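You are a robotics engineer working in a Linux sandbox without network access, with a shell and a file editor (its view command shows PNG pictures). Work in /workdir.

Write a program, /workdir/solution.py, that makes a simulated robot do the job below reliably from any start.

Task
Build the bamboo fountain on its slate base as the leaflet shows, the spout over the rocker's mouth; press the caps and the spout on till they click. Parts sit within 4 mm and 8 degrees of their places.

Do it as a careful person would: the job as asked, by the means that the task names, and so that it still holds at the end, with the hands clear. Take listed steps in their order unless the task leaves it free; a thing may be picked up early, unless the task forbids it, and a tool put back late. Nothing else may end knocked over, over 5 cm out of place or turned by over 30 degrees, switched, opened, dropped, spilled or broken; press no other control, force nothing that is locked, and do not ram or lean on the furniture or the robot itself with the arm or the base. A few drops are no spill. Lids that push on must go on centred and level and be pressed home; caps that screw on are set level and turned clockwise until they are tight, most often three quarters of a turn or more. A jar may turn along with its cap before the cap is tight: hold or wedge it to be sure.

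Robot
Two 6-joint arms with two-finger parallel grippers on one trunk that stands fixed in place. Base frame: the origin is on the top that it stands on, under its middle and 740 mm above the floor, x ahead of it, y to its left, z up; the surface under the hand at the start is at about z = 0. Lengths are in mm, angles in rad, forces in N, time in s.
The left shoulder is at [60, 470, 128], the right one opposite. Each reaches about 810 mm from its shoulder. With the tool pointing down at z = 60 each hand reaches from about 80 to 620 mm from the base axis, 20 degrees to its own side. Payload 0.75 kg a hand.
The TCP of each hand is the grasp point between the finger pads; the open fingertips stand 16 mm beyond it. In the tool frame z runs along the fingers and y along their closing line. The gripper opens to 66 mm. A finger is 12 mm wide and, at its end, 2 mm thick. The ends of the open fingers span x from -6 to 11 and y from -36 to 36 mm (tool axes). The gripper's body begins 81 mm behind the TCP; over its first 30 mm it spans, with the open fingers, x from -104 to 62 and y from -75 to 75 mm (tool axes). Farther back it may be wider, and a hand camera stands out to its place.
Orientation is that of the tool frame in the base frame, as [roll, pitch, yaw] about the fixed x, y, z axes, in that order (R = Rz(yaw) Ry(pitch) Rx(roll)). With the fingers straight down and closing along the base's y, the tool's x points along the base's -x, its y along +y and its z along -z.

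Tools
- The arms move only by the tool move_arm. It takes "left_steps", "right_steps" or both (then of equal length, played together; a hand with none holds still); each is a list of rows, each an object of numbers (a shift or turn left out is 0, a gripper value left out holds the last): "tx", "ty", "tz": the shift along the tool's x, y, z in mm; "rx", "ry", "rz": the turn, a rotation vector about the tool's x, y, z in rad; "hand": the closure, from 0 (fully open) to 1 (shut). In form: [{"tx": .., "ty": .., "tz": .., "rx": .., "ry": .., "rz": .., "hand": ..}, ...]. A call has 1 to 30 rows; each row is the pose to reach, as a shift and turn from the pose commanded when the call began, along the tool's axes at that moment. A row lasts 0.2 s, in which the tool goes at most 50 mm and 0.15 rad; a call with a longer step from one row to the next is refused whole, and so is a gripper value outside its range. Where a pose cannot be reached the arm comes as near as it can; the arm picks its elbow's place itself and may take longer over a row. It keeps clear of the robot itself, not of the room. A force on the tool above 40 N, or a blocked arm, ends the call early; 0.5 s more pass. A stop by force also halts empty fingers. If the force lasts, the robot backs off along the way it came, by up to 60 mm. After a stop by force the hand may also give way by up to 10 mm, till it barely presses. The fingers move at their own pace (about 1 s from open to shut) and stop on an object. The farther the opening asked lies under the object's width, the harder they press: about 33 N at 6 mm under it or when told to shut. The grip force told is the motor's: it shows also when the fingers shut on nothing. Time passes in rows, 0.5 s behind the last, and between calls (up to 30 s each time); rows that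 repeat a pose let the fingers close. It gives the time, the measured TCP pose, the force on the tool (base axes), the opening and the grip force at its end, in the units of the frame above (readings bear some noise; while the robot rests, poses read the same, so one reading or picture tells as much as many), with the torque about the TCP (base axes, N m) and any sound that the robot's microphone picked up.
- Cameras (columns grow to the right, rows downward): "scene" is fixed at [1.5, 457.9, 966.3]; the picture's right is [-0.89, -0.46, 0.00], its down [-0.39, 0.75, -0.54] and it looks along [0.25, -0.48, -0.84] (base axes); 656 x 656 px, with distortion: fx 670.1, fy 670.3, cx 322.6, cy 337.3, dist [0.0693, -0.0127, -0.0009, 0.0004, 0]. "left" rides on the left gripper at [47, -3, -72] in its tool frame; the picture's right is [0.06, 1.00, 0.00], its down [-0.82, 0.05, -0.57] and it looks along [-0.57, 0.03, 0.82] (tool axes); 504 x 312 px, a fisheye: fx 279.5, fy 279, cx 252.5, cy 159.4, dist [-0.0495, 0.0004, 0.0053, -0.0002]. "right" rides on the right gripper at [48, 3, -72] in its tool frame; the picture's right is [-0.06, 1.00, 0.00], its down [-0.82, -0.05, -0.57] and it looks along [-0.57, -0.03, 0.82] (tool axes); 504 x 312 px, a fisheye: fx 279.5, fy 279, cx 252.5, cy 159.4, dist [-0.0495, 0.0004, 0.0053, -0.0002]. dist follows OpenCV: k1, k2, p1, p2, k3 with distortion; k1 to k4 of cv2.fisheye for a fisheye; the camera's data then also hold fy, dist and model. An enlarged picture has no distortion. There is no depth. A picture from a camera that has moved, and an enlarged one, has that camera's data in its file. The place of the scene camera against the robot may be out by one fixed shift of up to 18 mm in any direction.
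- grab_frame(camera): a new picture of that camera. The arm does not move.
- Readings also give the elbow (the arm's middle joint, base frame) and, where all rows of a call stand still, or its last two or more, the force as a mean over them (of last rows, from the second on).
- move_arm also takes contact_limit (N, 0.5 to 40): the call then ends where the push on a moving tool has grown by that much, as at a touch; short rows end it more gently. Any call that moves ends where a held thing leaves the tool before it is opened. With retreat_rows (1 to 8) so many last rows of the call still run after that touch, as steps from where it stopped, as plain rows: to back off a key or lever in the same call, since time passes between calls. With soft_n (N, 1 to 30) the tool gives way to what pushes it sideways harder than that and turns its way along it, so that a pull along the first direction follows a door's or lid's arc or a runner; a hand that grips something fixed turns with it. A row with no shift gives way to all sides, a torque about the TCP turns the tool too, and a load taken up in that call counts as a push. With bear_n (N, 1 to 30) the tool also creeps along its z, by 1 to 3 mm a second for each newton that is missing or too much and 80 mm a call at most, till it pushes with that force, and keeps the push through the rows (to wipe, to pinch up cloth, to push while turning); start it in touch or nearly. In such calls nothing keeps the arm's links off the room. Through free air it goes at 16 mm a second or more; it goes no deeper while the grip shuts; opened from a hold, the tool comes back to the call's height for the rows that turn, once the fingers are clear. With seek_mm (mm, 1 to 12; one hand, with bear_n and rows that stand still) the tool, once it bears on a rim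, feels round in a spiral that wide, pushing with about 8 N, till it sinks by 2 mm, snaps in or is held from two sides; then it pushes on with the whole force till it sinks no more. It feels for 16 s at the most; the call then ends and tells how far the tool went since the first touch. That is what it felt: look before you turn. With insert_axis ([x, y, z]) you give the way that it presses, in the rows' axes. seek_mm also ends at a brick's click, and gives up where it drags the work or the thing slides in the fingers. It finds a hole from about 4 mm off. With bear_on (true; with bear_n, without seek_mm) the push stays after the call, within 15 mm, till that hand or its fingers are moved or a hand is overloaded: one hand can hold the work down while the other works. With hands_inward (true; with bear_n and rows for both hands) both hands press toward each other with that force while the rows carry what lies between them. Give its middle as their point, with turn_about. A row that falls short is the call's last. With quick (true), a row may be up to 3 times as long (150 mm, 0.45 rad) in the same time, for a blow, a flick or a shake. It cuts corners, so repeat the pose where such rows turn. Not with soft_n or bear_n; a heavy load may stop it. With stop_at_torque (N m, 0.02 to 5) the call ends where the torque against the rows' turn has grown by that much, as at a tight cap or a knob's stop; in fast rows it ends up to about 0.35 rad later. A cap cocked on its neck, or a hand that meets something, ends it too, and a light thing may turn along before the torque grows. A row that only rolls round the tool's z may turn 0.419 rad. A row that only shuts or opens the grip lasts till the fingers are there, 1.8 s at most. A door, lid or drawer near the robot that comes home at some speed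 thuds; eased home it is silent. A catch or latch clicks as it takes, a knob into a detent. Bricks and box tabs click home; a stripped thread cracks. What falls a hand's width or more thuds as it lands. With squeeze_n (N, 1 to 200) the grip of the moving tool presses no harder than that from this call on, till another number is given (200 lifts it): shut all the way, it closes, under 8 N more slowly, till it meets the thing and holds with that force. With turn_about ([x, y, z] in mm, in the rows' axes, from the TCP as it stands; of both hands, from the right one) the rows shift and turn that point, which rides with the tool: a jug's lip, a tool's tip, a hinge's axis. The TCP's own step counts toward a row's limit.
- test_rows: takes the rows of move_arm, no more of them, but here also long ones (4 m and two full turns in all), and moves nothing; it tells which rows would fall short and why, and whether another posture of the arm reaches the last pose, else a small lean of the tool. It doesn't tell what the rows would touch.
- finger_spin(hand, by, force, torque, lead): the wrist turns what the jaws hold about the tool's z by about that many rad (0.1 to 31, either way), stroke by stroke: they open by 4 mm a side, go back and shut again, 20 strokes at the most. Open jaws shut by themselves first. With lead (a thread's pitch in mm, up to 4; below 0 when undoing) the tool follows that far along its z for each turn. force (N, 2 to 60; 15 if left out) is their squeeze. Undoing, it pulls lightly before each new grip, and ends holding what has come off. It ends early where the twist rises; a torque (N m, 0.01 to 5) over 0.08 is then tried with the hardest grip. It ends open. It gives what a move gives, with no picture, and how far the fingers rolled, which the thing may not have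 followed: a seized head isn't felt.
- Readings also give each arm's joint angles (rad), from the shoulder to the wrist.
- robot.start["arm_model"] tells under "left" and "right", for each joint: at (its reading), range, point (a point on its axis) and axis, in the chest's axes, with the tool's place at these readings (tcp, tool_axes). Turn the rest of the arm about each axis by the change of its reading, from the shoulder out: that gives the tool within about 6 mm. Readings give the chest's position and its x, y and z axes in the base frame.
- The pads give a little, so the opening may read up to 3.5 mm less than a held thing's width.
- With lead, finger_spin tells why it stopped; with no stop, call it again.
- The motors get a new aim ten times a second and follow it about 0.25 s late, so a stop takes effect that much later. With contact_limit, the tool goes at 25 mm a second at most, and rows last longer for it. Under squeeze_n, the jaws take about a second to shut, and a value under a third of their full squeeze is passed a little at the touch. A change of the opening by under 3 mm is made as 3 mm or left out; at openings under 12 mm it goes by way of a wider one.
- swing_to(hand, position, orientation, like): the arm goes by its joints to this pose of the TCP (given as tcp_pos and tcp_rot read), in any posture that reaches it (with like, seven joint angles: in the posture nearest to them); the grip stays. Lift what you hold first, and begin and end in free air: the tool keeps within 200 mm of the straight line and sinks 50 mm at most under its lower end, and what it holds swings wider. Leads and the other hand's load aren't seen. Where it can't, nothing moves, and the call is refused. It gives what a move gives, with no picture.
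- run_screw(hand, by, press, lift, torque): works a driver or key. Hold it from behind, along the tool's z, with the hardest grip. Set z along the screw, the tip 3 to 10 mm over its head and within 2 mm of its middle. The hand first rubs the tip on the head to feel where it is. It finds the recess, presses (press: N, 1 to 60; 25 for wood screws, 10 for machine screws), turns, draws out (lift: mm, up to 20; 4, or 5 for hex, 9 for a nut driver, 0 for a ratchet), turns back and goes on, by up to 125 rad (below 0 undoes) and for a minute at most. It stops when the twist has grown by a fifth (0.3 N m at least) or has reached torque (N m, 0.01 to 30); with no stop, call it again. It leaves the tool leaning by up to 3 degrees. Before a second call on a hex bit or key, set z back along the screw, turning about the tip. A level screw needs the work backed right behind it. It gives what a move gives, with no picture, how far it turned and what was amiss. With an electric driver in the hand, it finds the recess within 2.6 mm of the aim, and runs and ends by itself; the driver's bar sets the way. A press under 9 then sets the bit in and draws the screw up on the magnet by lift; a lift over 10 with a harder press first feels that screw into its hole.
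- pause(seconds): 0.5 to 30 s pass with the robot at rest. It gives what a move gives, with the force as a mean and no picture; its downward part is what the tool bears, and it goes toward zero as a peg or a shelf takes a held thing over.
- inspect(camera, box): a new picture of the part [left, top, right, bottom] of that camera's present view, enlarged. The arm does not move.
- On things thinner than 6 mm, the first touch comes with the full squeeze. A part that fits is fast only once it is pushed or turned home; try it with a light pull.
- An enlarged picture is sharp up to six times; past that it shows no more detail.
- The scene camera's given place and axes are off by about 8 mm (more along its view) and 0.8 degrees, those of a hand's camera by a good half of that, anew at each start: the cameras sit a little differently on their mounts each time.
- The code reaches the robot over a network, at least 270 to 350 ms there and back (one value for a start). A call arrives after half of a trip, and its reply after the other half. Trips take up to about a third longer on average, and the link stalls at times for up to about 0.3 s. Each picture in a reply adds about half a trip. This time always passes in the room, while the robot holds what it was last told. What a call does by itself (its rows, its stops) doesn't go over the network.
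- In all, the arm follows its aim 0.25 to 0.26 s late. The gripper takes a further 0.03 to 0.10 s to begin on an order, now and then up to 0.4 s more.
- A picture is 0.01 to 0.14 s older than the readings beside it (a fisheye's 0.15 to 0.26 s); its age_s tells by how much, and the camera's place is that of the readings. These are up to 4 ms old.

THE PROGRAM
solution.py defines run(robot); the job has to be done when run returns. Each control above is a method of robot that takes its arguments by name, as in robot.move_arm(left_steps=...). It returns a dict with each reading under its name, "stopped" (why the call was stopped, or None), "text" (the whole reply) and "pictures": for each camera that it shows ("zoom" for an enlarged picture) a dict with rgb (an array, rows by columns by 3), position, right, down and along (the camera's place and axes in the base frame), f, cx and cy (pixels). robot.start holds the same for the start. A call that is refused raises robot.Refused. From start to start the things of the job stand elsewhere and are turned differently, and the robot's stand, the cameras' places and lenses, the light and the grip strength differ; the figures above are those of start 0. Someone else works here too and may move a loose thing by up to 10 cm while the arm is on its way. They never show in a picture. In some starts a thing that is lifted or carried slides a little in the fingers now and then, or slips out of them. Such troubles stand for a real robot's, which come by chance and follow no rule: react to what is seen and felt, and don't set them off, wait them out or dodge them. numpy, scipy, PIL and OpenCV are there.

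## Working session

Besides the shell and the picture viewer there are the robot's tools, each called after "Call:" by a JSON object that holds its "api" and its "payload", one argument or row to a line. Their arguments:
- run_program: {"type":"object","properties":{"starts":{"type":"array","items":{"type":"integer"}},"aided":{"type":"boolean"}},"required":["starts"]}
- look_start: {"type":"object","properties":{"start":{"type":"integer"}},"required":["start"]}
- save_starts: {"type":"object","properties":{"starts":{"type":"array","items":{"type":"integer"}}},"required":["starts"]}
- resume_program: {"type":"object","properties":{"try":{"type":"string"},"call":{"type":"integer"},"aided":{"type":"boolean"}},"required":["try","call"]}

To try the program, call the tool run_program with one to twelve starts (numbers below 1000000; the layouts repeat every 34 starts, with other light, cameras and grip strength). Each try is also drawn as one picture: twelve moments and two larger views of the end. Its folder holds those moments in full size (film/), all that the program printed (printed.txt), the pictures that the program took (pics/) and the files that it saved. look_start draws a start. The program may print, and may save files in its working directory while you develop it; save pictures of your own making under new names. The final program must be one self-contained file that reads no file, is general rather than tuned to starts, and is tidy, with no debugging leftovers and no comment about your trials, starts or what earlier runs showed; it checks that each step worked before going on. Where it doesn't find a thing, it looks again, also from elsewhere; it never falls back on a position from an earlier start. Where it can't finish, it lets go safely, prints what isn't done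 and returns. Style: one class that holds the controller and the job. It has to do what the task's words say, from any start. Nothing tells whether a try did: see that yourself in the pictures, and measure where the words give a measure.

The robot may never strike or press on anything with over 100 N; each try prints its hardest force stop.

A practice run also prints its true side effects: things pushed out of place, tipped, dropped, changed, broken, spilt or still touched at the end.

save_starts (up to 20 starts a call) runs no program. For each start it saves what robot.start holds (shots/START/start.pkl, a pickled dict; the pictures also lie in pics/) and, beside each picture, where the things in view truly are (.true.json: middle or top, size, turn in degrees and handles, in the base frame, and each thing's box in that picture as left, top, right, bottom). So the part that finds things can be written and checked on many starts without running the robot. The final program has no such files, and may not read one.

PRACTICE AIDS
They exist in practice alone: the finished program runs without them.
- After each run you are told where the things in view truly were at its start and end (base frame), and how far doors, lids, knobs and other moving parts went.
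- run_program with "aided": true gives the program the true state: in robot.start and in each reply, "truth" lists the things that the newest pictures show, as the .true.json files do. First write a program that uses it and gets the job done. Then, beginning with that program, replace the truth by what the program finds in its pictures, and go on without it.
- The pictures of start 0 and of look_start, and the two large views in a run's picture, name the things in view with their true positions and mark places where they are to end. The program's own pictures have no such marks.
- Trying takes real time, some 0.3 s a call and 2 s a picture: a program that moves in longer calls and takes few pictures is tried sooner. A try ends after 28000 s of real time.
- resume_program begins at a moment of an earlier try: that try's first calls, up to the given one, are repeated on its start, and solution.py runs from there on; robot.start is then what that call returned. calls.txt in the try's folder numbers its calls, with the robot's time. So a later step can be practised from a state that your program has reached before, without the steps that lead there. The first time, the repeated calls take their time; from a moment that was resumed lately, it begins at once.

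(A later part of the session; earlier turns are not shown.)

```bash
cd /workdir && cat src/i_job.py src/y_dev.py src/z_run.py
```

```text
    # ------------------------------------------------------------ close looks

    def close_views(self, points, border=14):
        return [view for view in (self.look(arm, points, border) for arm in (None, *self.arms)) if view]

    def close_fit(self, views, part, place, spread, worker):
        """Fits a part, and the base with it, to the views of all cameras.

        place(x, trim) is its pose for the six parameters x and a correction of the working hand's pose."""
        self.dev_fit(views, part, worker)  #dev
        form, about, middle = part.kind.form, self.tool(worker)[:3, 3], place(np.zeros(6), np.eye(4))[:3, 3]
        aims = [apply(view.camera, np.linalg.norm(middle - view.camera[:3, 3]) * Z) for view in views]
        slack = [[0.5] * 3 + [0.0003] * 3 if view.arm is None else [2.0] * 3 + [0.004] * 3 for view in views]
        full_spread = spread_of(np.ones(6), [1.5] * 3, [0.005] * 3, *slack)
        full_spread[:6, :6] = spread

        def trim(x):
            return nudged(np.eye(4), x[6:12], about)

        def poses(x, twin):
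            cameras = [trim(x) @ view.camera if view.arm is worker else nudged(view.camera, v, aim)
                       for view, aim, v in zip(views, aims, x[12:].reshape(-1, 6))]
            T = place(x[:6], trim(x)) @ twin
            return [(camera, T) for camera in cameras] + [(camera, self.base.T) for camera in cameras]

        def run(start, reaches, twin=np.eye(4)):
            screens = self.standing(part, self.base) + [(form, poses(start, twin)[0][1], reaches[0] / 2 + 1)]
            pairs = [(view, form, self.standing(part)) for view in views] + [(view, BASE.form, screens) for view in views]
            result = fit(pairs, lambda x: poses(x, twin), full_spread, reaches, start)
            lines = result.lines[:len(views)]
            result.pairs = pairs  #dev
            result.T, result.trim, result.twin = result.poses[0][1], trim(result.x), twin
            result.match = sum(line.match * line.seen for line in lines) / (sum(line.seen for line in lines) + 5)
            result.merit = result.match - 0.008 * result.strain
            if part.kind is CAP and not worker.held:
                result.merit += 0.1 * sum(socket_evidence(view, *pair) for view, pair in zip(views, result.poses))
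            return result

        best = run(np.zeros(len(full_spread)), (4, 3, 2))
        for attempt in range(14):
            if best.match > 0.93 - 0.012 * attempt:
                break
            start = np.zeros(len(full_spread))
            start[:6] = self.random.multivariate_normal(np.zeros(6), spread) * np.minimum(attempt, np.repeat([1.5, 1 + attempt / 5], 3))
            best = max(best, run(start, (10, 6, 3.5, 2)), key=lambda result: result.merit)
        rivals = [run(best.x, (10, 6, 3.5, 2), twin) for twin in part.kind.twins if best.merit < 0.92 and not worker.held]
        self.dev_rivals = [best.merit] + [r.merit for r in rivals]  #dev
        best = max([best, *(rival for rival in rivals if rival.merit > max(best.merit + 0.05, 0.78))], key=lambda result: result.merit)
        if not np.allclose(best.twin, np.eye(4)): self.dev("NOTE twin", part.kind.name, np.array(self.dev_rivals))  #dev
        return run(best.x, (2, 1.5), best.twin)

    def locate(self, part, T, worker, seated=False, views=None, wary=False):
        """Looks closely at a part that should rest at T; gives its pose, or None if it is not there."""
        kind, middle, axis = part.kind, apply(T, part.kind.form.centre), T[:3, :3] @ part.kind.axis
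        points = apply(T, kind.form.points)
        views = views or self.close_views(np.vstack([points, oblong(70, 70, SLAB, *middle[:2])]) if seated else points, 22)
        spread = spread_of([3, 3, 4], [0.06] * 3) if seated else spread_of([5, 5, 1], [0.04, 0.04, 0.1])
        if kind.turns and kind is not RAIL:
            spread[3:, 3:] += (0.2 if kind is POST and not seated else 0.05) * np.outer(axis, axis)
        result = self.close_fit(views, part, lambda x, _: nudged(T, x, middle), spread, worker)
        shown, fill = np.array([filled(view, camera, kind.form, result.T, self.standing(part))
                                for view, (camera, _) in zip(views, result.poses)]).T
        self.dev_show("locate " + kind.name, views, result, result.pairs)  #dev
        self.dev("    moved", apply(result.T, kind.form.centre) - middle, np.degrees(result.x[3:6]), "trim", result.x[6:9], "fill", fill, "match", result.match)  #dev
        if not convincing(result.match - 0.15 * wary, shown @ fill / (shown.sum() + 1e-9)):
            return None
        worker.trim = result.trim @ worker.trim
        return result.T

    def locate_load(self, arm):
        """Measures how the part lies in the fingers and where the hand is against the base."""
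        kind, tool, grip = arm.held.kind, self.tool(arm), arm.grip
        points = apply(tool @ grip, kind.form.points)
        views = self.close_views(np.vstack([points, oblong(70, 70, SLAB, *points.mean(0)[:2])]))
        spread = spread_of([4, 1, 4], [0.03, 0.15, 0.03])
        if kind.turns:
            spread[3:, 3:] += 0.02 * np.outer(grip[:3, :3] @ kind.axis, grip[:3, :3] @ kind.axis)
        result = self.close_fit(views, arm.held, lambda x, trim: trim @ tool @ nudged(grip, x, PAD), spread, arm)
        self.dev_show("load " + kind.name, views, result, result.pairs)  #dev
        self.dev("    grip", result.x[:3], np.degrees(result.x[3:6]), "trim", result.x[6:9], np.degrees(result.x[9:12]), "tip", (result.T - tool @ grip)[:3, 3], "match", result.match)  #dev
        if result.match < 0.62:
            return False
        arm.trim, arm.grip = result.trim @ arm.trim, nudged(grip, result.x[:6], PAD) @ result.twin
        return True

    def change_view(self, arm, T):
        """Moves an empty hand to some other place from which its camera sees a point."""
        arm.trim, target = np.eye(4), T[:3, 3]
        screens = self.standing() + self.arm_bodies(self.other(arm))
        choices = self.viewpoints(arm, target, (200, 400), (0.3, 1.1), 20)
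        choices.sort(key=lambda q: hidden(circle(25, 25, count=4) + target, self.camera(arm, q)[:3, 3], screens).sum())
        self.go_to_any(arm, choices[:8])

    def forget(self, things):
        self.things = [thing for thing in self.things if not any(thing is other for other in things)]
        for step in self.steps:
            if any(step.part is thing for thing in things):
                step.part = None

    def find_again(self, things):
        self.dev("FIND AGAIN", [thing.kind.name for thing in things], things[0].T[:3, 3])  #dev
        self.forget(things)
        self.search([thing.kind for thing in things], apply(things[0].T, things[0].kind.form.centre))

    def check_table(self):
        """Finds anew the things that the scene camera no longer shows at their places; tells if all were there."""
        things = [thing for thing in self.things if thing.kind is not LEAFLET
                  and not any(other.kind is thing.kind and alike(thing.kind, thing.T, other.T, 4, 0.2) for other in self.suspects)]
        view = self.look(None, np.vstack([apply(thing.T, thing.kind.skin[::20]) for thing in [self.base, *things]]), 20)
        for thing in things:
            if thing.kind.holds:
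                shown, fill = filled(view, view.camera, thing.kind.form, thing.T, self.standing(thing))
                moved = shown > 0.6 and fill < 0.25
            else:
                finding = self.examine(thing.kind, thing.T, [view], thing)
                moved = finding.shown > 0.4 and not (finding.match > 0.55 and alike(thing.kind, finding.T, thing.T, 6, 0.04))
                self.dev("    board", thing.kind.name, finding.shown, finding.match, np.array(offset(thing.kind, finding.T, thing.T)))  #dev
            if not moved:
                continue
            self.dev("NOTE moved", thing.kind.name)  #dev
            self.suspects.append(Bag(kind=thing.kind, T=thing.T))
            if thing is self.base:
                self.follow_base()
            elif thing.built:
                self.review([step for step in self.steps if step.part is thing])
            else:
                self.find_again([thing] + [part for part in self.loose_parts() if thing.kind is HOLDER and beside(thing, part) < 0])
            return False
        return True

    # ------------------------------------------------------------ handling parts

    def grip(self, arm, opening):
        self.play(arm, [arm.command], opening)

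    def relax(self, arm):
        self.play(arm, [self.command_for(arm, arm.q)])

    def withdraw(self, arm, tool, pace):
        """Moves straight toward a pose, as far as the arm reaches."""
        self.follow(arm, self.line(arm, self.tool(arm), tool, 8)[0] or [arm.q], pace, free=False)

    def take(self, carry):
        """Grips a part and lifts it clear; tells False if it or another thing has been moved meanwhile."""
        arm, hold, part = carry.arm, carry.hold, carry.part
        self.travel(arm, self.posture(arm, backed(carry.start @ hold.tool, STANDOFF)), SPAN)
        T = self.locate(part, carry.start, arm, beside(self.base, part) < 0, wary=carry.wary)
        if T is not None:
            part.T = T
        if not self.check_table():
            return False
        if T is None:
            self.find_again([part])
        if T is None or not alike(part.kind, T, carry.start, 6, 0.17):
            return False
        tool = T @ hold.tool
        tool = raised(tool, max(0, 2 - apply(tool, hand_points(carry.take_opening)[0])[:, 2].min()))
        self.slide(arm, backed(tool, 40), opening=carry.take_opening)
        self.settle(arm, backed(tool, 40), tolerance=2.5)
        self.slide(arm, backed(tool, 1), 12)
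        self.settle(arm, tool, tolerance=1.2)
        grip = inv(self.tool(arm)) @ T
        self.grip(arm, 0)
        self.dev("  gripped", part.kind.name, arm.opening, "of", hold.width, self.reply[arm.side + "_finger_force"], self.dev_miss); self.dev_miss.clear()  #dev
        if not -5 < arm.opening - hold.width < 3:
            raise Setback(f"the fingers missed the {part.kind.name}")
        arm.held, arm.grip, arm.width = part, pose(-apply(grip @ hold.tool, PAD)[1] * Y) @ grip, arm.opening
        self.withdraw(arm, raised(self.tool(arm), 38), 12)
        self.check_load(arm)
        return True

    def check_load(self, arm):
        if arm.opening < arm.width - 6:
            raise Setback(f"the {arm.held.kind.name} slipped out of the fingers")

    def load_pose(self, arm):
        return self.tool(arm) @ arm.grip

    def tool_for(self, arm, T):
        """The tool pose that puts the held part at T."""
        return T @ inv(arm.grip)

    def watch_load(self, carry):
        """Sees how the part lies in the fingers, and checks that it can be set in like that."""
        arm = carry.arm
        self.check_load(arm)
        if not self.locate_load(arm):
            self.change_view(self.other(arm), self.load_pose(arm))
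            if not self.locate_load(arm):
                return
        tool = self.tool_for(arm, carry.end)
        slide = untwist(arm.grip @ carry.hold.tool)
        if np.linalg.norm(slide * np.repeat([1, 60], 3)) > 6:
            postures = [self.posture(arm, way) for way in (tool, raised(tool, carry.entry + 12), backed(tool, 40))]
            if any(q is None or self.gap(arm, q, carry.put_opening, self.obstacles()) < -2 for q in postures):
                raise Setback(f"the {arm.held.kind.name} has shifted in the fingers")

    def align(self, carry, T, tip, tolerance):
        """Brings the held part to a pose, most exactly at one of its points, by sight."""
        arm = carry.arm
        for _ in range(4):
            self.settle(arm, self.tool_for(arm, T), apply(arm.grip, tip), tolerance)
            self.watch_load(carry)
            miss = apply(self.load_pose(arm), tip) - apply(T, tip)
            self.dev("    align", miss, np.degrees(offset(arm.held.kind, self.load_pose(arm), T)[1]), self.dev_miss); self.dev_miss.clear()  #dev
            if np.linalg.norm(miss * [1, 1, 0.3]) < 1.4 * tolerance and alike(arm.held.kind, self.load_pose(arm), T, 9, 0.04 * tolerance):
                break

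    def lower(self, arm, goal, catches):
        """Lowers the held part straight down to its goal, in short steps at the heights where it may catch.

        Where it does catch, the hand circles a little."""
        def sink(ways, pace):
            path = [self.posture(arm, self.tool_for(arm, pose(way) @ goal)) for way in ways]
            if any(q is None for q in path):
                raise Setback(f"the {arm.side} arm cannot reach")
            self.follow(arm, path, pace, free=False)
            self.dev_miss.append(("W" if len(ways) > 1 else round(float(aim), 1), *np.round(self.load_pose(arm)[:3, 3] - goal[:3, 3], 1).tolist(), arm.force[2]))  #dev
            return self.load_pose(arm)[2, 3] - goal[2, 3]

        aim = height = self.load_pose(arm)[2, 3] - goal[2, 3]
        while aim > -3 and height - aim < (4.5 if arm.force[2] > 10 else 8.5):
            free = min([aim - catch - 2 for catch in catches if height > catch - 4] + [aim - 2, 18])
            aim = max(aim - max(free, 4), -3)
            height = sink([aim * Z], 25)
            if height - aim > 3.5 and any(-4 < height - catch < 2.5 for catch in catches if catch):
                height = sink([*circle(2.5, aim, count=8), aim * Z], 2.5)
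        self.dev("    lower", self.dev_miss); self.dev_miss.clear()  #dev

    def let_go(self, arm, opening):
        """Opens the fingers and backs away along them."""
        if arm.held:
            arm.held.T, arm.held = self.load_pose(arm), None
        self.grip(arm, opening)
        self.withdraw(arm, backed(self.tool(arm), STANDOFF), 16)
        self.grip(arm, SPAN)

    def put(self, carry):
        """Carries the held part over its goal and sets it in."""
        arm, goal, kind = carry.arm, carry.end, carry.part.kind
        tip, catches = np.zeros(3) if carry.entry else kind.form.centre, [carry.entry]
        if carry.final and kind is RAIL:
            tip, catches = apply(inv(goal) @ self.base.T, [*CANE_HOLES[0], goal[2, 3]]), [carry.entry - 18 * k for k in range(4)]
        if carry.final and kind is ROCKER:
            goal = goal @ pose(R=rot(-0.04 * Y))
        arm.trim, self.clicked, self.presses = np.eye(4), False, 0
        self.dev_drop(arm, self.posture(arm, self.tool_for(arm, raised(goal, carry.entry + 22))))  #dev
        self.travel(arm, self.posture(arm, self.tool_for(arm, raised(goal, carry.entry + 22))))
        self.watch_load(carry)
        for _ in range(5):
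            self.slide(arm, self.tool_for(arm, raised(goal, carry.entry + 12)))
            self.align(carry, raised(goal, carry.entry + 6), tip, 1.0 if carry.entry else 3.0)
            self.lower(arm, goal, catches)
            if carry.entry and self.load_pose(arm)[2, 3] - goal[2, 3] < min(catches) - 2.5:
                self.locate_load(arm)
< truncated lines 257-283 >
...lg.norm(self.tool(arm)[:3, 3] - point) / 1500
                    + self.random.uniform(0, 0.2), arm, tool)
                   for arm in self.arms for cost, tool in zip(self.reach_costs(arm, tools, 30), tools) if np.isfinite(cost)]
        for shift, (_, arm, tool) in itertools.product(shifts, sorted(choices, key=lambda choice: choice[0])):
            if all(self.room_at(arm, way, 0, 30, self.obstacles(part))[0] < 1 for way in (tool, pose(shift) @ tool)):
                break
        else:
            raise Setback(f"no hand can get at the {part.kind.name}")
        self.make_way(arm, [raised(tool, STANDOFF), tool, pose(shift) @ tool], apply(part.T, part.kind.skin[::6]))
        self.travel(arm, self.posture(arm, raised(tool, 35)), 0)
        self.grip(arm, 0)
        self.locate(part, part.T, arm, seated=True)
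        self.slide(arm, raised(tool, 8))
        self.settle(arm, raised(tool, 6), TIP, 1.5)
        self.slide(arm, raised(tool, -3), 2, free=False)
        return arm, tool, shift

    def press(self, part, step):
        """Presses a part that sits loosely on its place home."""
        top = apply(raised(self.goal_of(step), 1), part.kind.form.points[:, 2].max() * Z)
        top[2] = max(top[2], apply(part.T, part.kind.form.points)[:, 2].max())
        arm, tool, _ = self.touch(part, top, [-5 * Z], np.linspace(-0.3, 0.3, 5))
        self.push(arm, top)
        self.presses += 1
        self.withdraw(arm, raised(tool, 50), 12)
        self.grip(arm, SPAN)
        self.follow_up(part, self.goal_of(step), arm)

    def drag(self, part):
        """Draws a low part that no hand can grip over the table, to where it has more room."""
        points, obstacles = apply(part.T, part.kind.skin), self.obstacles(part)

        def cost(way):
            gaps = [clearance(points + share * way, 0, obstacles[:-1], 80) for share in (0.3, 0.6, 1)]
            return 40 * min(self.taking_cost(Bag(kind=part.kind, T=pose(way) @ part.T), obstacles), 5) - sum(gaps) - 50 * min(*gaps, 0)

        shifts = sorted(circle(55, count=16), key=cost)
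        top = apply(part.T, part.kind.form.centre + 13 * X * (part.kind is RAIL))
        top[2] = points[:, 2].max()
        arm, tool, shift = self.touch(part, top, shifts[:5], np.linspace(-0.45, 0.45, 7))
        self.slide(arm, raised(tool, -6), 6, free=False)
        self.slide(arm, pose(shift) @ raised(tool, -6), 6, free=False)
        self.withdraw(arm, pose(shift) @ raised(tool, STANDOFF), 12)
        self.grip(arm, SPAN)
        part.T = pose(shift) @ part.T
        self.follow_up(part, part.T, arm)

    def make_way(self, arm, tools, points):
        """Parks the other hand clear of an arm's coming tool poses, with its camera on some points."""
        busy = [arm.q] + [self.posture(arm, tool) for tool in tools]
        self.watch(self.other(arm), points, [q for q in busy if q is not None])

    def bring(self, carry):
        """Makes one carry, and looks at what came of it."""
        arm, part = carry.arm, carry.part
        tools = [T @ carry.hold.tool for T in (carry.start, carry.end)]
        self.make_way(arm, [*(backed(tool, STANDOFF) for tool in tools), *tools, raised(tools[1], carry.entry + 5)],
                      apply(raised(carry.end, carry.entry + 5), part.kind.skin[::6]))
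        if arm.held or self.take(carry):
            self.put(carry)
            self.follow_up(part, carry.end, arm)

    def follow_up(self, part, meant, worker):
        """Sees where a part has come to rest. If it seems to sit amiss, it is looked at from elsewhere too."""
        found, seated = [], beside(self.base, part) < 0
        for attempt, guess in enumerate((meant, part.T, meant) if seated else (meant,)):
            if attempt:
                self.change_view(worker, guess)
            T = self.locate(part, guess, worker, seated)
            if T is not None:
                found.append(T)
                self.dev("RESULT", part.kind.name, (inv(self.base.T) @ T)[:3, 3], np.array(offset(part.kind, T, meant)), self.clicked)  #dev
                if alike(part.kind, T, meant, *SEATED):
                    break
        if found:
            part.T = found[-1]
        else:
            self.find_again([part])

    # ------------------------------------------------------------ the job

    def advance(self, step):
        """Does the next thing that a step needs."""
        kind, goal = step.kind, self.goal_of(step)
        held = [arm.held for arm in self.arms if arm.held]
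        done = [other for other in self.steps if other.part]
        part = min((part for part in self.loose_parts() if part.kind is kind), key=lambda part: offset(kind, part.T, goal)[0], default=None)
        home = not step.clicks or self.clicked and self.presses > 0
        if held:
            self.move_one(held, step, aside=step.setbacks % 2 == 0)
        elif done and step.reviews < step.setbacks // 2:
            step.reviews += 1
            self.review(done)
        elif part is None:
            if self.search([kind]):
                raise Setback(f"the {kind.name} was not found")
        elif not home and self.presses < 2 and alike(kind, part.T, raised(goal, 2.5), 4.5, SEATED[1]):
            self.press(part, step)
        elif home and alike(kind, part.T, goal, *(CLICKED_ON if kind is CAP else SEATED)):
            part.built, step.part, self.clicked, self.presses = True, part, False, 0
        else:
            first = step.setbacks < 2 and step.tries < 12 and self.hindrance() or part
            near = [other for other in self.loose_parts() if other is not first and apart(other, first) < 70]
            self.move_one([first, *sorted(near, key=lambda other: apart(other, first))], step)

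    def move_one(self, parts, step, aside=False):
        """Carries the first of some parts for which there is a way; failing that, drags the first into the open."""
        carry = next(filter(None, (self.plan(part, step, aside) for part in parts)), None)
        if carry:
            self.bring(carry)
        elif apply(parts[0].T, parts[0].kind.skin)[:, 2].max() < 60 and not any(arm.held for arm in self.arms):
            self.drag(parts[0])
        else:
            raise Setback(f"no hand can bring the {step.kind.name}")

    def recover(self):
        """Gets the hands clear after a setback, and looks for a part that has been lost."""
        for arm in self.arms:
            part = arm.held
            if part:
                self.withdraw(arm, raised(self.tool(arm), 25), 12)
                self.grip(arm, 0)
                part.T = self.load_pose(arm)
                if arm.opening > arm.width - 6:
                    continue
            if part or self.tool(arm)[2, 3] < CRUISE_HEIGHT + 15:
                self.let_go(arm, min(max(arm.opening, arm.width if part else 0) + 15, SPAN))
            if part:
                self.find_again([part])

    def assemble(self):
        """Works at the first step that is not done, till all are or one has been tried too often."""
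        upset = False
        while (step := next((step for step in self.steps if not step.part), None)) and step.tries < 24 and step.setbacks < 7:
            step.tries += 1
            try:
                if upset:
                    self.recover()
                upset = False
                self.advance(step)
                if all(other.part for other in self.steps):
                    self.review(self.steps)
            except (Setback, self.robot.Refused) as setback:
                print(f"Setback: {setback}")
                self.dev("SETBACK", setback)  #dev
                step.setbacks, upset = step.setbacks + 1, True

    def review(self, steps):
        """Looks the parts of finished steps over, and reopens the steps whose parts are out of place."""
        points = np.vstack([apply(self.goal_of(step), step.kind.skin[::25]) for step in steps])
        for arm in self.arms:
            self.watch(arm, points, [self.other(arm).q])
        views, amiss = self.close_views(points, 25), []
        for step in steps:
            T = self.locate(step.part, self.goal_of(step), self.arms[0], True, views)
            self.arms[0].trim = np.eye(4)
            if T is None or not alike(step.kind, T, self.goal_of(step), *SEATED):
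                amiss.append(step)
        for step in amiss:
            part, goal = step.part, self.goal_of(step)
            self.dev("NOTE amiss", step.kind.name)  #dev
            self.follow_up(part, goal, min(self.arms, key=lambda arm: np.linalg.norm(arm.shoulder - goal[:3, 3])))
            if not alike(step.kind, part.T, goal, *(CLICKED_ON if step.kind is CAP else SEATED)):
                part.built, step.part = False, None

    def leave(self):
        """Sets down what a hand still holds, and takes both hands clear."""
        for arm in self.arms:
            try:
                if arm.held:
                    carry = self.plan(arm.held, self.steps[0], aside=True)
                    if carry:
                        self.put(carry)
                    else:
                        self.lower(arm, raised(self.load_pose(arm), -self.load_pose(arm)[2, 3]), range(0, 400, 4))
                        self.let_go(arm, SPAN)
                self.recover()
                self.uncover(arm, self.table_spots(ends=(-250, 250)))
            except (Setback, self.robot.Refused) as setback:
                print(f"Setback: {setback}")

    def build(self):
        try:
            self.survey()
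            self.assemble()
        except (Setback, self.robot.Refused) as setback:
            print(f"Setback: {setback}")
        self.leave()
        undone = [step.kind.name for step in self.steps if not step.part]
        print("Not in place: " + ", ".join(undone) if undone else "The fountain is built.")
        self.dev("END", undone)  #dev

    #dev-begin
    dev_miss = []
    dev_count = 0
    dev_looks = 0

    dev_drops = None

    def dev_drop(self, arm, goal):
        if "truth" not in self.robot.start or goal is None:
            return
        rng = np.random.default_rng(int(abs(np.sum(self.lenses["scene"]["position"])) * 10) + self.dev_count * (self.dev_drops is not None))
        if self.dev_drops is None:
            self.dev_drops = set(rng.choice([1, 2, 3, 4, 7, 8, 10, 11, 12, 13, 14], 4, replace=False).tolist())
        index = [s.part is None for s in self.steps].index(True)
        if index in self.dev_drops:
            self.dev_drops.remove(index)
            path = subdivided([arm.q, *self.route(arm, goal, arm.opening)], 20)
            self.follow(arm, path[1:max(2, int(len(path) * rng.uniform(0.2, 0.9)))])
            self.dev("NOTE DROP", arm.held.kind.name, self.load_pose(arm)[:3, 3].round())
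            self.grip(arm, min(arm.opening + 12, SPAN))
            self.grip(arm, 0)

    def dev_views(self, views):
        forms = [PLINTH, MAST, UPPER_LINK, LOWER_LINK, WRIST, PALM, FINGERTIP, FINGER_ROOT]
        return [dict(number=v.number, f=v.f, cx=v.centre[0] + .35, cy=v.centre[1] + .35, camera=v.camera, balance=v.balance, arm=v.arm,
                     robot=[([f is g for g in forms].index(True), v.camera @ T, m) for f, T, m in v.robot]) for v in views]

    def dev_fit(self, views, without, worker):
        import pickle, sys
        f = sys._getframe(2)
        arms = [(a.held, a.sights) for a in self.arms]
        held = [bool(a.held) for a in self.arms]
        for a in self.arms: a.held, a.sights = None, [0] * 11
        pickle.dump(dict(n=self.dev_count + 1, state=self.dev_state(), views=self.dev_views(views), who=f.f_code.co_name, held=held, T=f.f_locals.get("T"), seated=f.f_locals.get("seated"),
                         part=[t is without for t in self.things].index(True), worker=worker), open("fits.pkl", "ab"))
        for a, (h, s) in zip(self.arms, arms): a.held, a.sights = h, s

    def dev(self, *a):
        import time
        np.set_printoptions(precision=3, suppress=True, linewidth=220)
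        print("[%6.1f c%4.0f]" % (self.reply["time_s"], time.process_time()), *[round(float(k), 2) if isinstance(k, (float, np.floating)) else k for k in a],
              file=open("log.txt", "a"))

    def dev_move(self, arm, was, batch):
        import sys
        f, names = sys._getframe(2), []
        while f and len(names) < 3:
            names.append(f.f_code.co_name)
            f = f.f_back
        print(self.reply["time_s"], arm.side, "/".join(names), len(batch), int(bool(arm.held)), *np.round(np.r_[was, batch[-1], arm.q, arm.lead.ravel(), backward(arm.shoulder, arm.read)], 5), *self.reply[arm.side + "_force"], arm.opening, file=open("moves.txt", "a"))

    def dev_reply(self, arm):
        extra = [l for l in self.reply["text"].split("\n") if not l.startswith(("time_s", "left_", "right_", "left joints allow", "right joints allow", "chest", "stops so far", "hardest press"))]
        if extra or self.reply["stopped"]:
            self.dev("   reply:", arm.side, self.reply["stopped"], extra, arm.q)

    def dev_show(self, name, views, result, pairs=None):
        self.dev_count += 1
        ims = []
        for k, view in enumerate(views):
            im = view.rgb.copy()
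            for l in ([result.lines[k]] if pairs is None else [l for l, p in zip(result.lines, pairs) if p[0] is view]):
                if len(l.at):
                    ok = ((abs(l.offset) < np.maximum(1.2, .6 * l.zoom)[:, None]) * l.strength).max(1) > .1
                    u = (l.pixels + .5).astype(int)
                    im[u[:, 1], u[:, 0]] = np.where(ok[:, None], [0, 255, 255], [255, 0, 0])
            ims.append(cv2.copyMakeBorder(im, 0, 656 - len(im), 0, 0, 0))
        cv2.imwrite("v%03d_%s.jpg" % (self.dev_count, name.replace(" ", "_")), np.hstack(ims)[:, :, ::-1], [cv2.IMWRITE_JPEG_QUALITY, 92, cv2.IMWRITE_JPEG_SAMPLING_FACTOR, cv2.IMWRITE_JPEG_SAMPLING_FACTOR_444])
        self.dev("  v%03d" % self.dev_count, name, " ".join("%.2f/%d" % (l.match, l.seen) for l in result.lines[:4]), "strain", result.strain)

    def dev_findings(self, findings):
        self.dev("  findings", len(findings))
        self.last_findings = findings

    def dev_found(self, f):
        self.dev("found", f.kind.name, np.round(apply(f.T, f.kind.form.centre), 1), "z", np.round(f.T[:3, 2], 2), "fill", f.fill, "match", f.match, "shown", f.shown)

    def dev_state(self):
        import copy
        return {k: v for k, v in vars(self).items() if k not in ("robot", "things", "base", "last_findings", "reply", "steps", "suspects", "lenses")}, \
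            [dict(vars(t), kind=t.kind.name) for t in self.things]

    def dev_dump(self, kinds, views):
        import pickle, resource
        self.dev_count += 1
        self.dev("search", self.dev_count, len(views), "views; MB", resource.getrusage(0).ru_maxrss // 1000)
        pickle.dump((self.dev_state(), [k.name for k in kinds], self.dev_views(views)), open("search%03d.pkl" % self.dev_count, "wb"))
    #dev-end


def run(robot):
    FountainBuilder(robot).build()
```

```bash
cd /workdir && sed -n 250,290p src/i_job.py; cat src/h_plan.py
```

```text
        self.watch_load(carry)
        for _ in range(5):
            self.slide(arm, self.tool_for(arm, raised(goal, carry.entry + 12)))
            self.align(carry, raised(goal, carry.entry + 6), tip, 1.0 if carry.entry else 3.0)
            self.lower(arm, goal, catches)
            if carry.entry and self.load_pose(arm)[2, 3] - goal[2, 3] < min(catches) - 2.5:
                self.locate_load(arm)
            height = self.load_pose(arm)[2, 3] - goal[2, 3]
            if not carry.entry or self.clicked or height < min(catches) - 3.5:
                if arm.force[2] > 6:
                    self.relax(arm)
                return self.let_go(arm, carry.put_opening)
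            self.withdraw(arm, raised(self.tool(arm), carry.entry + 10 - height), 12)
        raise Setback(f"the {kind.name} does not go in")

    def push(self, arm, point):
        """Bears straight down at a point, firmly and then ever harder till something has clicked; then eases off."""
        top = self.tool(arm)
        for force in (9, 14, 19, 23, 27, 31, 34):
            sunk = top[2, 3] - self.tool(arm)[2, 3]
            q = self.posture(arm, raised(top, -sunk))
            if q is None or self.clicked and force > 28 or sunk > 14:
                break
            frames = chain(np.zeros(3), q + arm.errors[:6])
            load = torques(frames, apply(frames.tool @ inv(top), point), -force * Z)
            command = self.command_for(arm, q, np.tanh(load * GIVE / 0.01)) + GIVE * load
            self.play(arm, np.linspace(arm.command, command, 3)[1:])
            self.dev("    push", force, self.tool(arm)[:3, 3] - top[:3, 3], arm.force)  #dev
        self.relax(arm)

    def touch(self, part, point, shifts, leans):
        """Sets the shut fingertips on a point of a part, in a posture in which they can go on by one of some shifts."""
        tools = np.array([pose(point, rot(k * np.pi / 8 * Z) @ rot((np.pi + lean) * Y)) @ pose(-TIP) for k in range(16) for lean in leans])
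        choices = [(cost + 8 * (1 + tool[2, 2]) + np.linalg.norm(self.tool(arm)[:3, 3] - point) / 1500
                    + self.random.uniform(0, 0.2), arm, tool)
                   for arm in self.arms for cost, tool in zip(self.reach_costs(arm, tools, 30), tools) if np.isfinite(cost)]
        for shift, (_, arm, tool) in itertools.product(shifts, sorted(choices, key=lambda choice: choice[0])):
            if all(self.room_at(arm, way, 0, 30, self.obstacles(part))[0] < 1 for way in (tool, pose(shift) @ tool)):
                break
        else:
            raise Setback(f"no hand can get at the {part.kind.name}")

    # ------------------------------------------------------------ planning

    def goal_of(self, step):
        return self.base.T @ step.seat

    def loose_parts(self):
        return [thing for thing in self.things if thing.kind.holds and not thing.built]

    def built_before(self, kind):
        """The parts that will have been added by the time that a kind's turn comes, as obstacles."""
        last = max(index for index, step in enumerate(self.steps) if step.kind is kind)
        return [(step.kind.form, self.goal_of(step), 0) for step in self.steps[:last] if not step.part]

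    def reach_costs(self, arm, tools, lift):
        """Costs of gripping or letting go at many tool poses, by the arm's postures there and on the ways out."""
        costs = np.full(tools.shape[:-2], np.inf)
        palm_height = (tools[..., 2, :3] @ PALM.points.T).min(-1) + tools[..., 2, 3]
        usable = (tools[..., 2, 2] < 0.05) & (np.abs(tools[..., 2, 1]) < 0.4) & (palm_height > 7)
        tools = tools[usable]
        postures = self.rough_postures(arm, np.array([tools, backed(tools, STANDOFF), raised(tools, lift)]))
        costs[usable] = ((awkwardness(postures).T * [0.6, 0.2, 0.3]).sum(1)
                         + 0.35 * np.arccos(np.clip(-tools[:, 2, 2], -1, 1)) ** 2 + 10 * tools[:, 2, 1] ** 2)
        return costs

    def room_at(self, arm, tool, width, lift, obstacles):
        """The cost of what is in the way of a grip at a tool pose, and the opening to come and go with."""
        best, q = (np.inf, SPAN), self.posture(arm, tool)
        openings = [(min(width + extra, SPAN), cost) for extra, cost in ((18, 0), (9, 0.7))
                    if q is not None and self.gap(arm, q, min(width + extra, SPAN), obstacles, 1) > -0.3]
        ways = [raised(tool, 7), backed(tool, 20), backed(tool, 45), backed(tool, STANDOFF), raised(tool, lift / 2), raised(tool, lift)]
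        postures = [self.posture(arm, way) for way in ways if openings]
        for opening, cost in openings if all(p is not None for p in postures) else ():
            if cost < best[0]:
                least = min(self.gap(arm, p, span, obstacles, 6) for p, span in zip(postures, [opening] * 3 + [SPAN, width, width]))
                if least > 0:
                    cost += (6 - least) ** 2 / 14 + (20 - self.plinth_room(arm, q, opening)) ** 2 / 150
                    best = min(best, (cost, opening))
        return best

    def place(self, kind, holds, T, entry, obstacles, jitter=0.02):
        """A pose of a part with the cost of each hand's each hold on it; what is in the way is added on demand."""
        poses = variants(kind, T)
        tools = poses[None] @ np.array([hold.tool for hold in holds])[:, None]
        costs = np.array([self.reach_costs(arm, tools, entry + 25) for arm in self.arms])
        costs += np.array([[hold.cost / 2] for hold in holds]) + self.random.uniform(0, jitter, costs.shape)
        costs = costs.reshape(-1, len(poses))
        return Bag(holds=holds, entry=entry, obstacles=obstacles, poses=poses, costs=costs, best=costs.min(1), openings={}, asked={})

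    def checked(self, place, choice, ask=False):
        """Whether the cheapest way to use a hand and hold at a place has been checked for room; if not, it is now."""
        key = (choice, place.costs[choice].argmin())
        if np.isinf(place.best[choice]) or key in (place.asked if ask else place.openings):
            return True
        arm, hold = self.arms[choice // len(place.holds)], place.holds[choice % len(place.holds)]
        tool = place.poses[key[1]] @ hold.tool
        if ask:
            place.asked[key] = cost = 0 if self.allowed(arm, tool, place.openings[key]) else np.inf
        else:
            cost, place.openings[key] = self.room_at(arm, tool, hold.width, place.entry + 25, place.obstacles)
        place.costs[key] += cost
        place.best[choice] = place.costs[choice].min()
        return False

    def stops(self, part, goal, room, count):
        """Poses in which a part can be put down to be gripped anew, each with the depth that it goes in."""
        kind, others = part.kind, self.standing(part) + self.fixtures()
        seats = [(self.goal_of(step), step.entry) for step in self.steps
                 if step.kind is kind is POST or is_cane(step.kind) and is_cane(kind)]
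        found = [(T, entry) for T, entry in seats if goal is not None and not alike(kind, T, goal, 5, 1)
                 and clearance(apply(T, [30 * Z]), 0, self.standing(self.base), 12) >= 12]
        for _ in range(20 * count):
            spot = self.random.uniform([90, self.table_ends[0] + 130, 0], [580, self.table_ends[1] - 130, 0])
            roll = self.random.uniform(0, np.pi) * (kind is POST)
            T = pose(spot) @ spin(self.random.uniform(0, 2 * np.pi)) @ self.random.choice(kind.rests) @ spin(roll)
            if len(found) < count and clearance(apply(T, kind.skin[::3]), 0, others, room) >= room:
                found.append((T, 0))
        return found

    def cheapest_chain(self, places, ends, bound=np.inf):
        """The cheapest chain of carries from the first of some places to one of the ends:
        its cost, and the choice of hand and hold and the place for its first carry."""
        while True:
            table = np.array([place.best for place in places], np.float32)
            left = np.where(ends, 0, np.inf).astype(np.float32)
            for _ in range(min(len(places) - 1, 5)):
                putting = table + left[:, None]
                taking = table + putting.min(0)
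                left = np.minimum(left, taking.min(1) + CARRY_COST)
            if not taking[0].min() < bound:
                return np.inf, None, None
            links, at = [], 0
            while not ends[at]:
                choice = taking[at].argmin()
                links += [(places[at], choice), (places[at := putting[:, choice].argmin()], choice)]
            if all(self.checked(*link, ask) for ask in (False, True) for link in [links[-1], *links]):
                return taking[0].min(), links[1][1], links[1][0]

    def plan(self, part, step, aside=False):
        """The next carry of a part: toward its goal if it is the step's, by way of stops where need be; else just aside."""
        kind, obstacles, jitter = part.kind, self.obstacles(part), 0.02 + 0.3 * step.setbacks
        holds = kind.holds + [Bag(tool=inv(arm.grip), width=arm.width + 1.5, cost=0) for arm in self.arms if arm.held]
        for arm in self.arms:
            arm.trim = np.eye(4)
        source = self.place(kind, holds, part.T, 15, obstacles, jitter)
        for index, arm in enumerate(self.arms):
            if arm.held:
                source.best[:] = np.where(np.arange(len(source.best)) == (index + 1) * len(holds) - 1, 0, np.inf)
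                source.openings = source.asked = dict.fromkeys(np.ndindex(source.costs.shape))
        goal = self.goal_of(step) if kind is step.kind and not aside else None
        best, targets = (np.inf, None, None), []
        if goal is not None:
            targets = [self.place(kind, holds, goal, step.entry, obstacles, jitter)]
            best = self.cheapest_chain([source, *targets], [False, True])
        stops = []
        for room, count in ((60, 60 * len(kind.rests)), (25, 150 * len(kind.rests))):
            if best[0] > (CARRY_COST + 0.5 if not stops else 4 * CARRY_COST):
                for place, choice in itertools.product([source, *targets], range(len(source.best))):
                    while not self.checked(place, choice):
                        pass
                around = [(form, T, margin + 2) for form, T, margin in obstacles + ([] if targets else self.built_before(kind))]
                stops += [self.place(kind, holds, T, entry, around, jitter) for T, entry in self.stops(part, goal, room, count)]
                ends = [False] + [True] * len(targets) + [not targets] * len(stops)
                best = min(best, self.cheapest_chain([source, *targets, *stops], ends, best[0]), key=lambda chain: chain[0])
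        cost, choice, end = best
        if np.isinf(cost):
            return None
        arm, hold = self.arms[choice // len(holds)], holds[choice % len(holds)]
        take, put = (place.costs[choice].argmin() for place in (source, end))
        self.dev("PLAN", kind.name, arm.side, "final" if targets and end is targets[0] else end.poses[put][:3, 3].round(), "cost", cost, "pad", apply(hold.tool, PAD), "z", (source.poses[take] @ hold.tool)[:3, 2], (end.poses[put] @ hold.tool)[:3, 2], source.openings[choice, take], end.openings[choice, put])  #dev
        return Bag(part=part, arm=arm, hold=hold, start=source.poses[take], take_opening=source.openings[choice, take],
                   end=end.poses[put], put_opening=end.openings[choice, put], entry=end.entry,
                   final=any(end is target for target in targets), wary=step.tries < 3)

    def taking_cost(self, part, obstacles):
        place = self.place(part.kind, part.kind.holds, part.T, 15, obstacles)
        while not self.checked(place, place.best.argmin()):
            pass
        return place.best.min()

    def hindrance(self):
        """A loose part that lies on the base, or that the growing fountain would put out of reach."""
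        fixed = self.obstacles(*self.loose_parts())
        for part in self.loose_parts():
            room, later = beside(self.base, part), self.built_before(part.kind)
            if later and (room < -5 or room < 120
                          and self.taking_cost(part, fixed + later) >= max(self.taking_cost(part, fixed) + 1, 2.5)):
                return part
        return None
```

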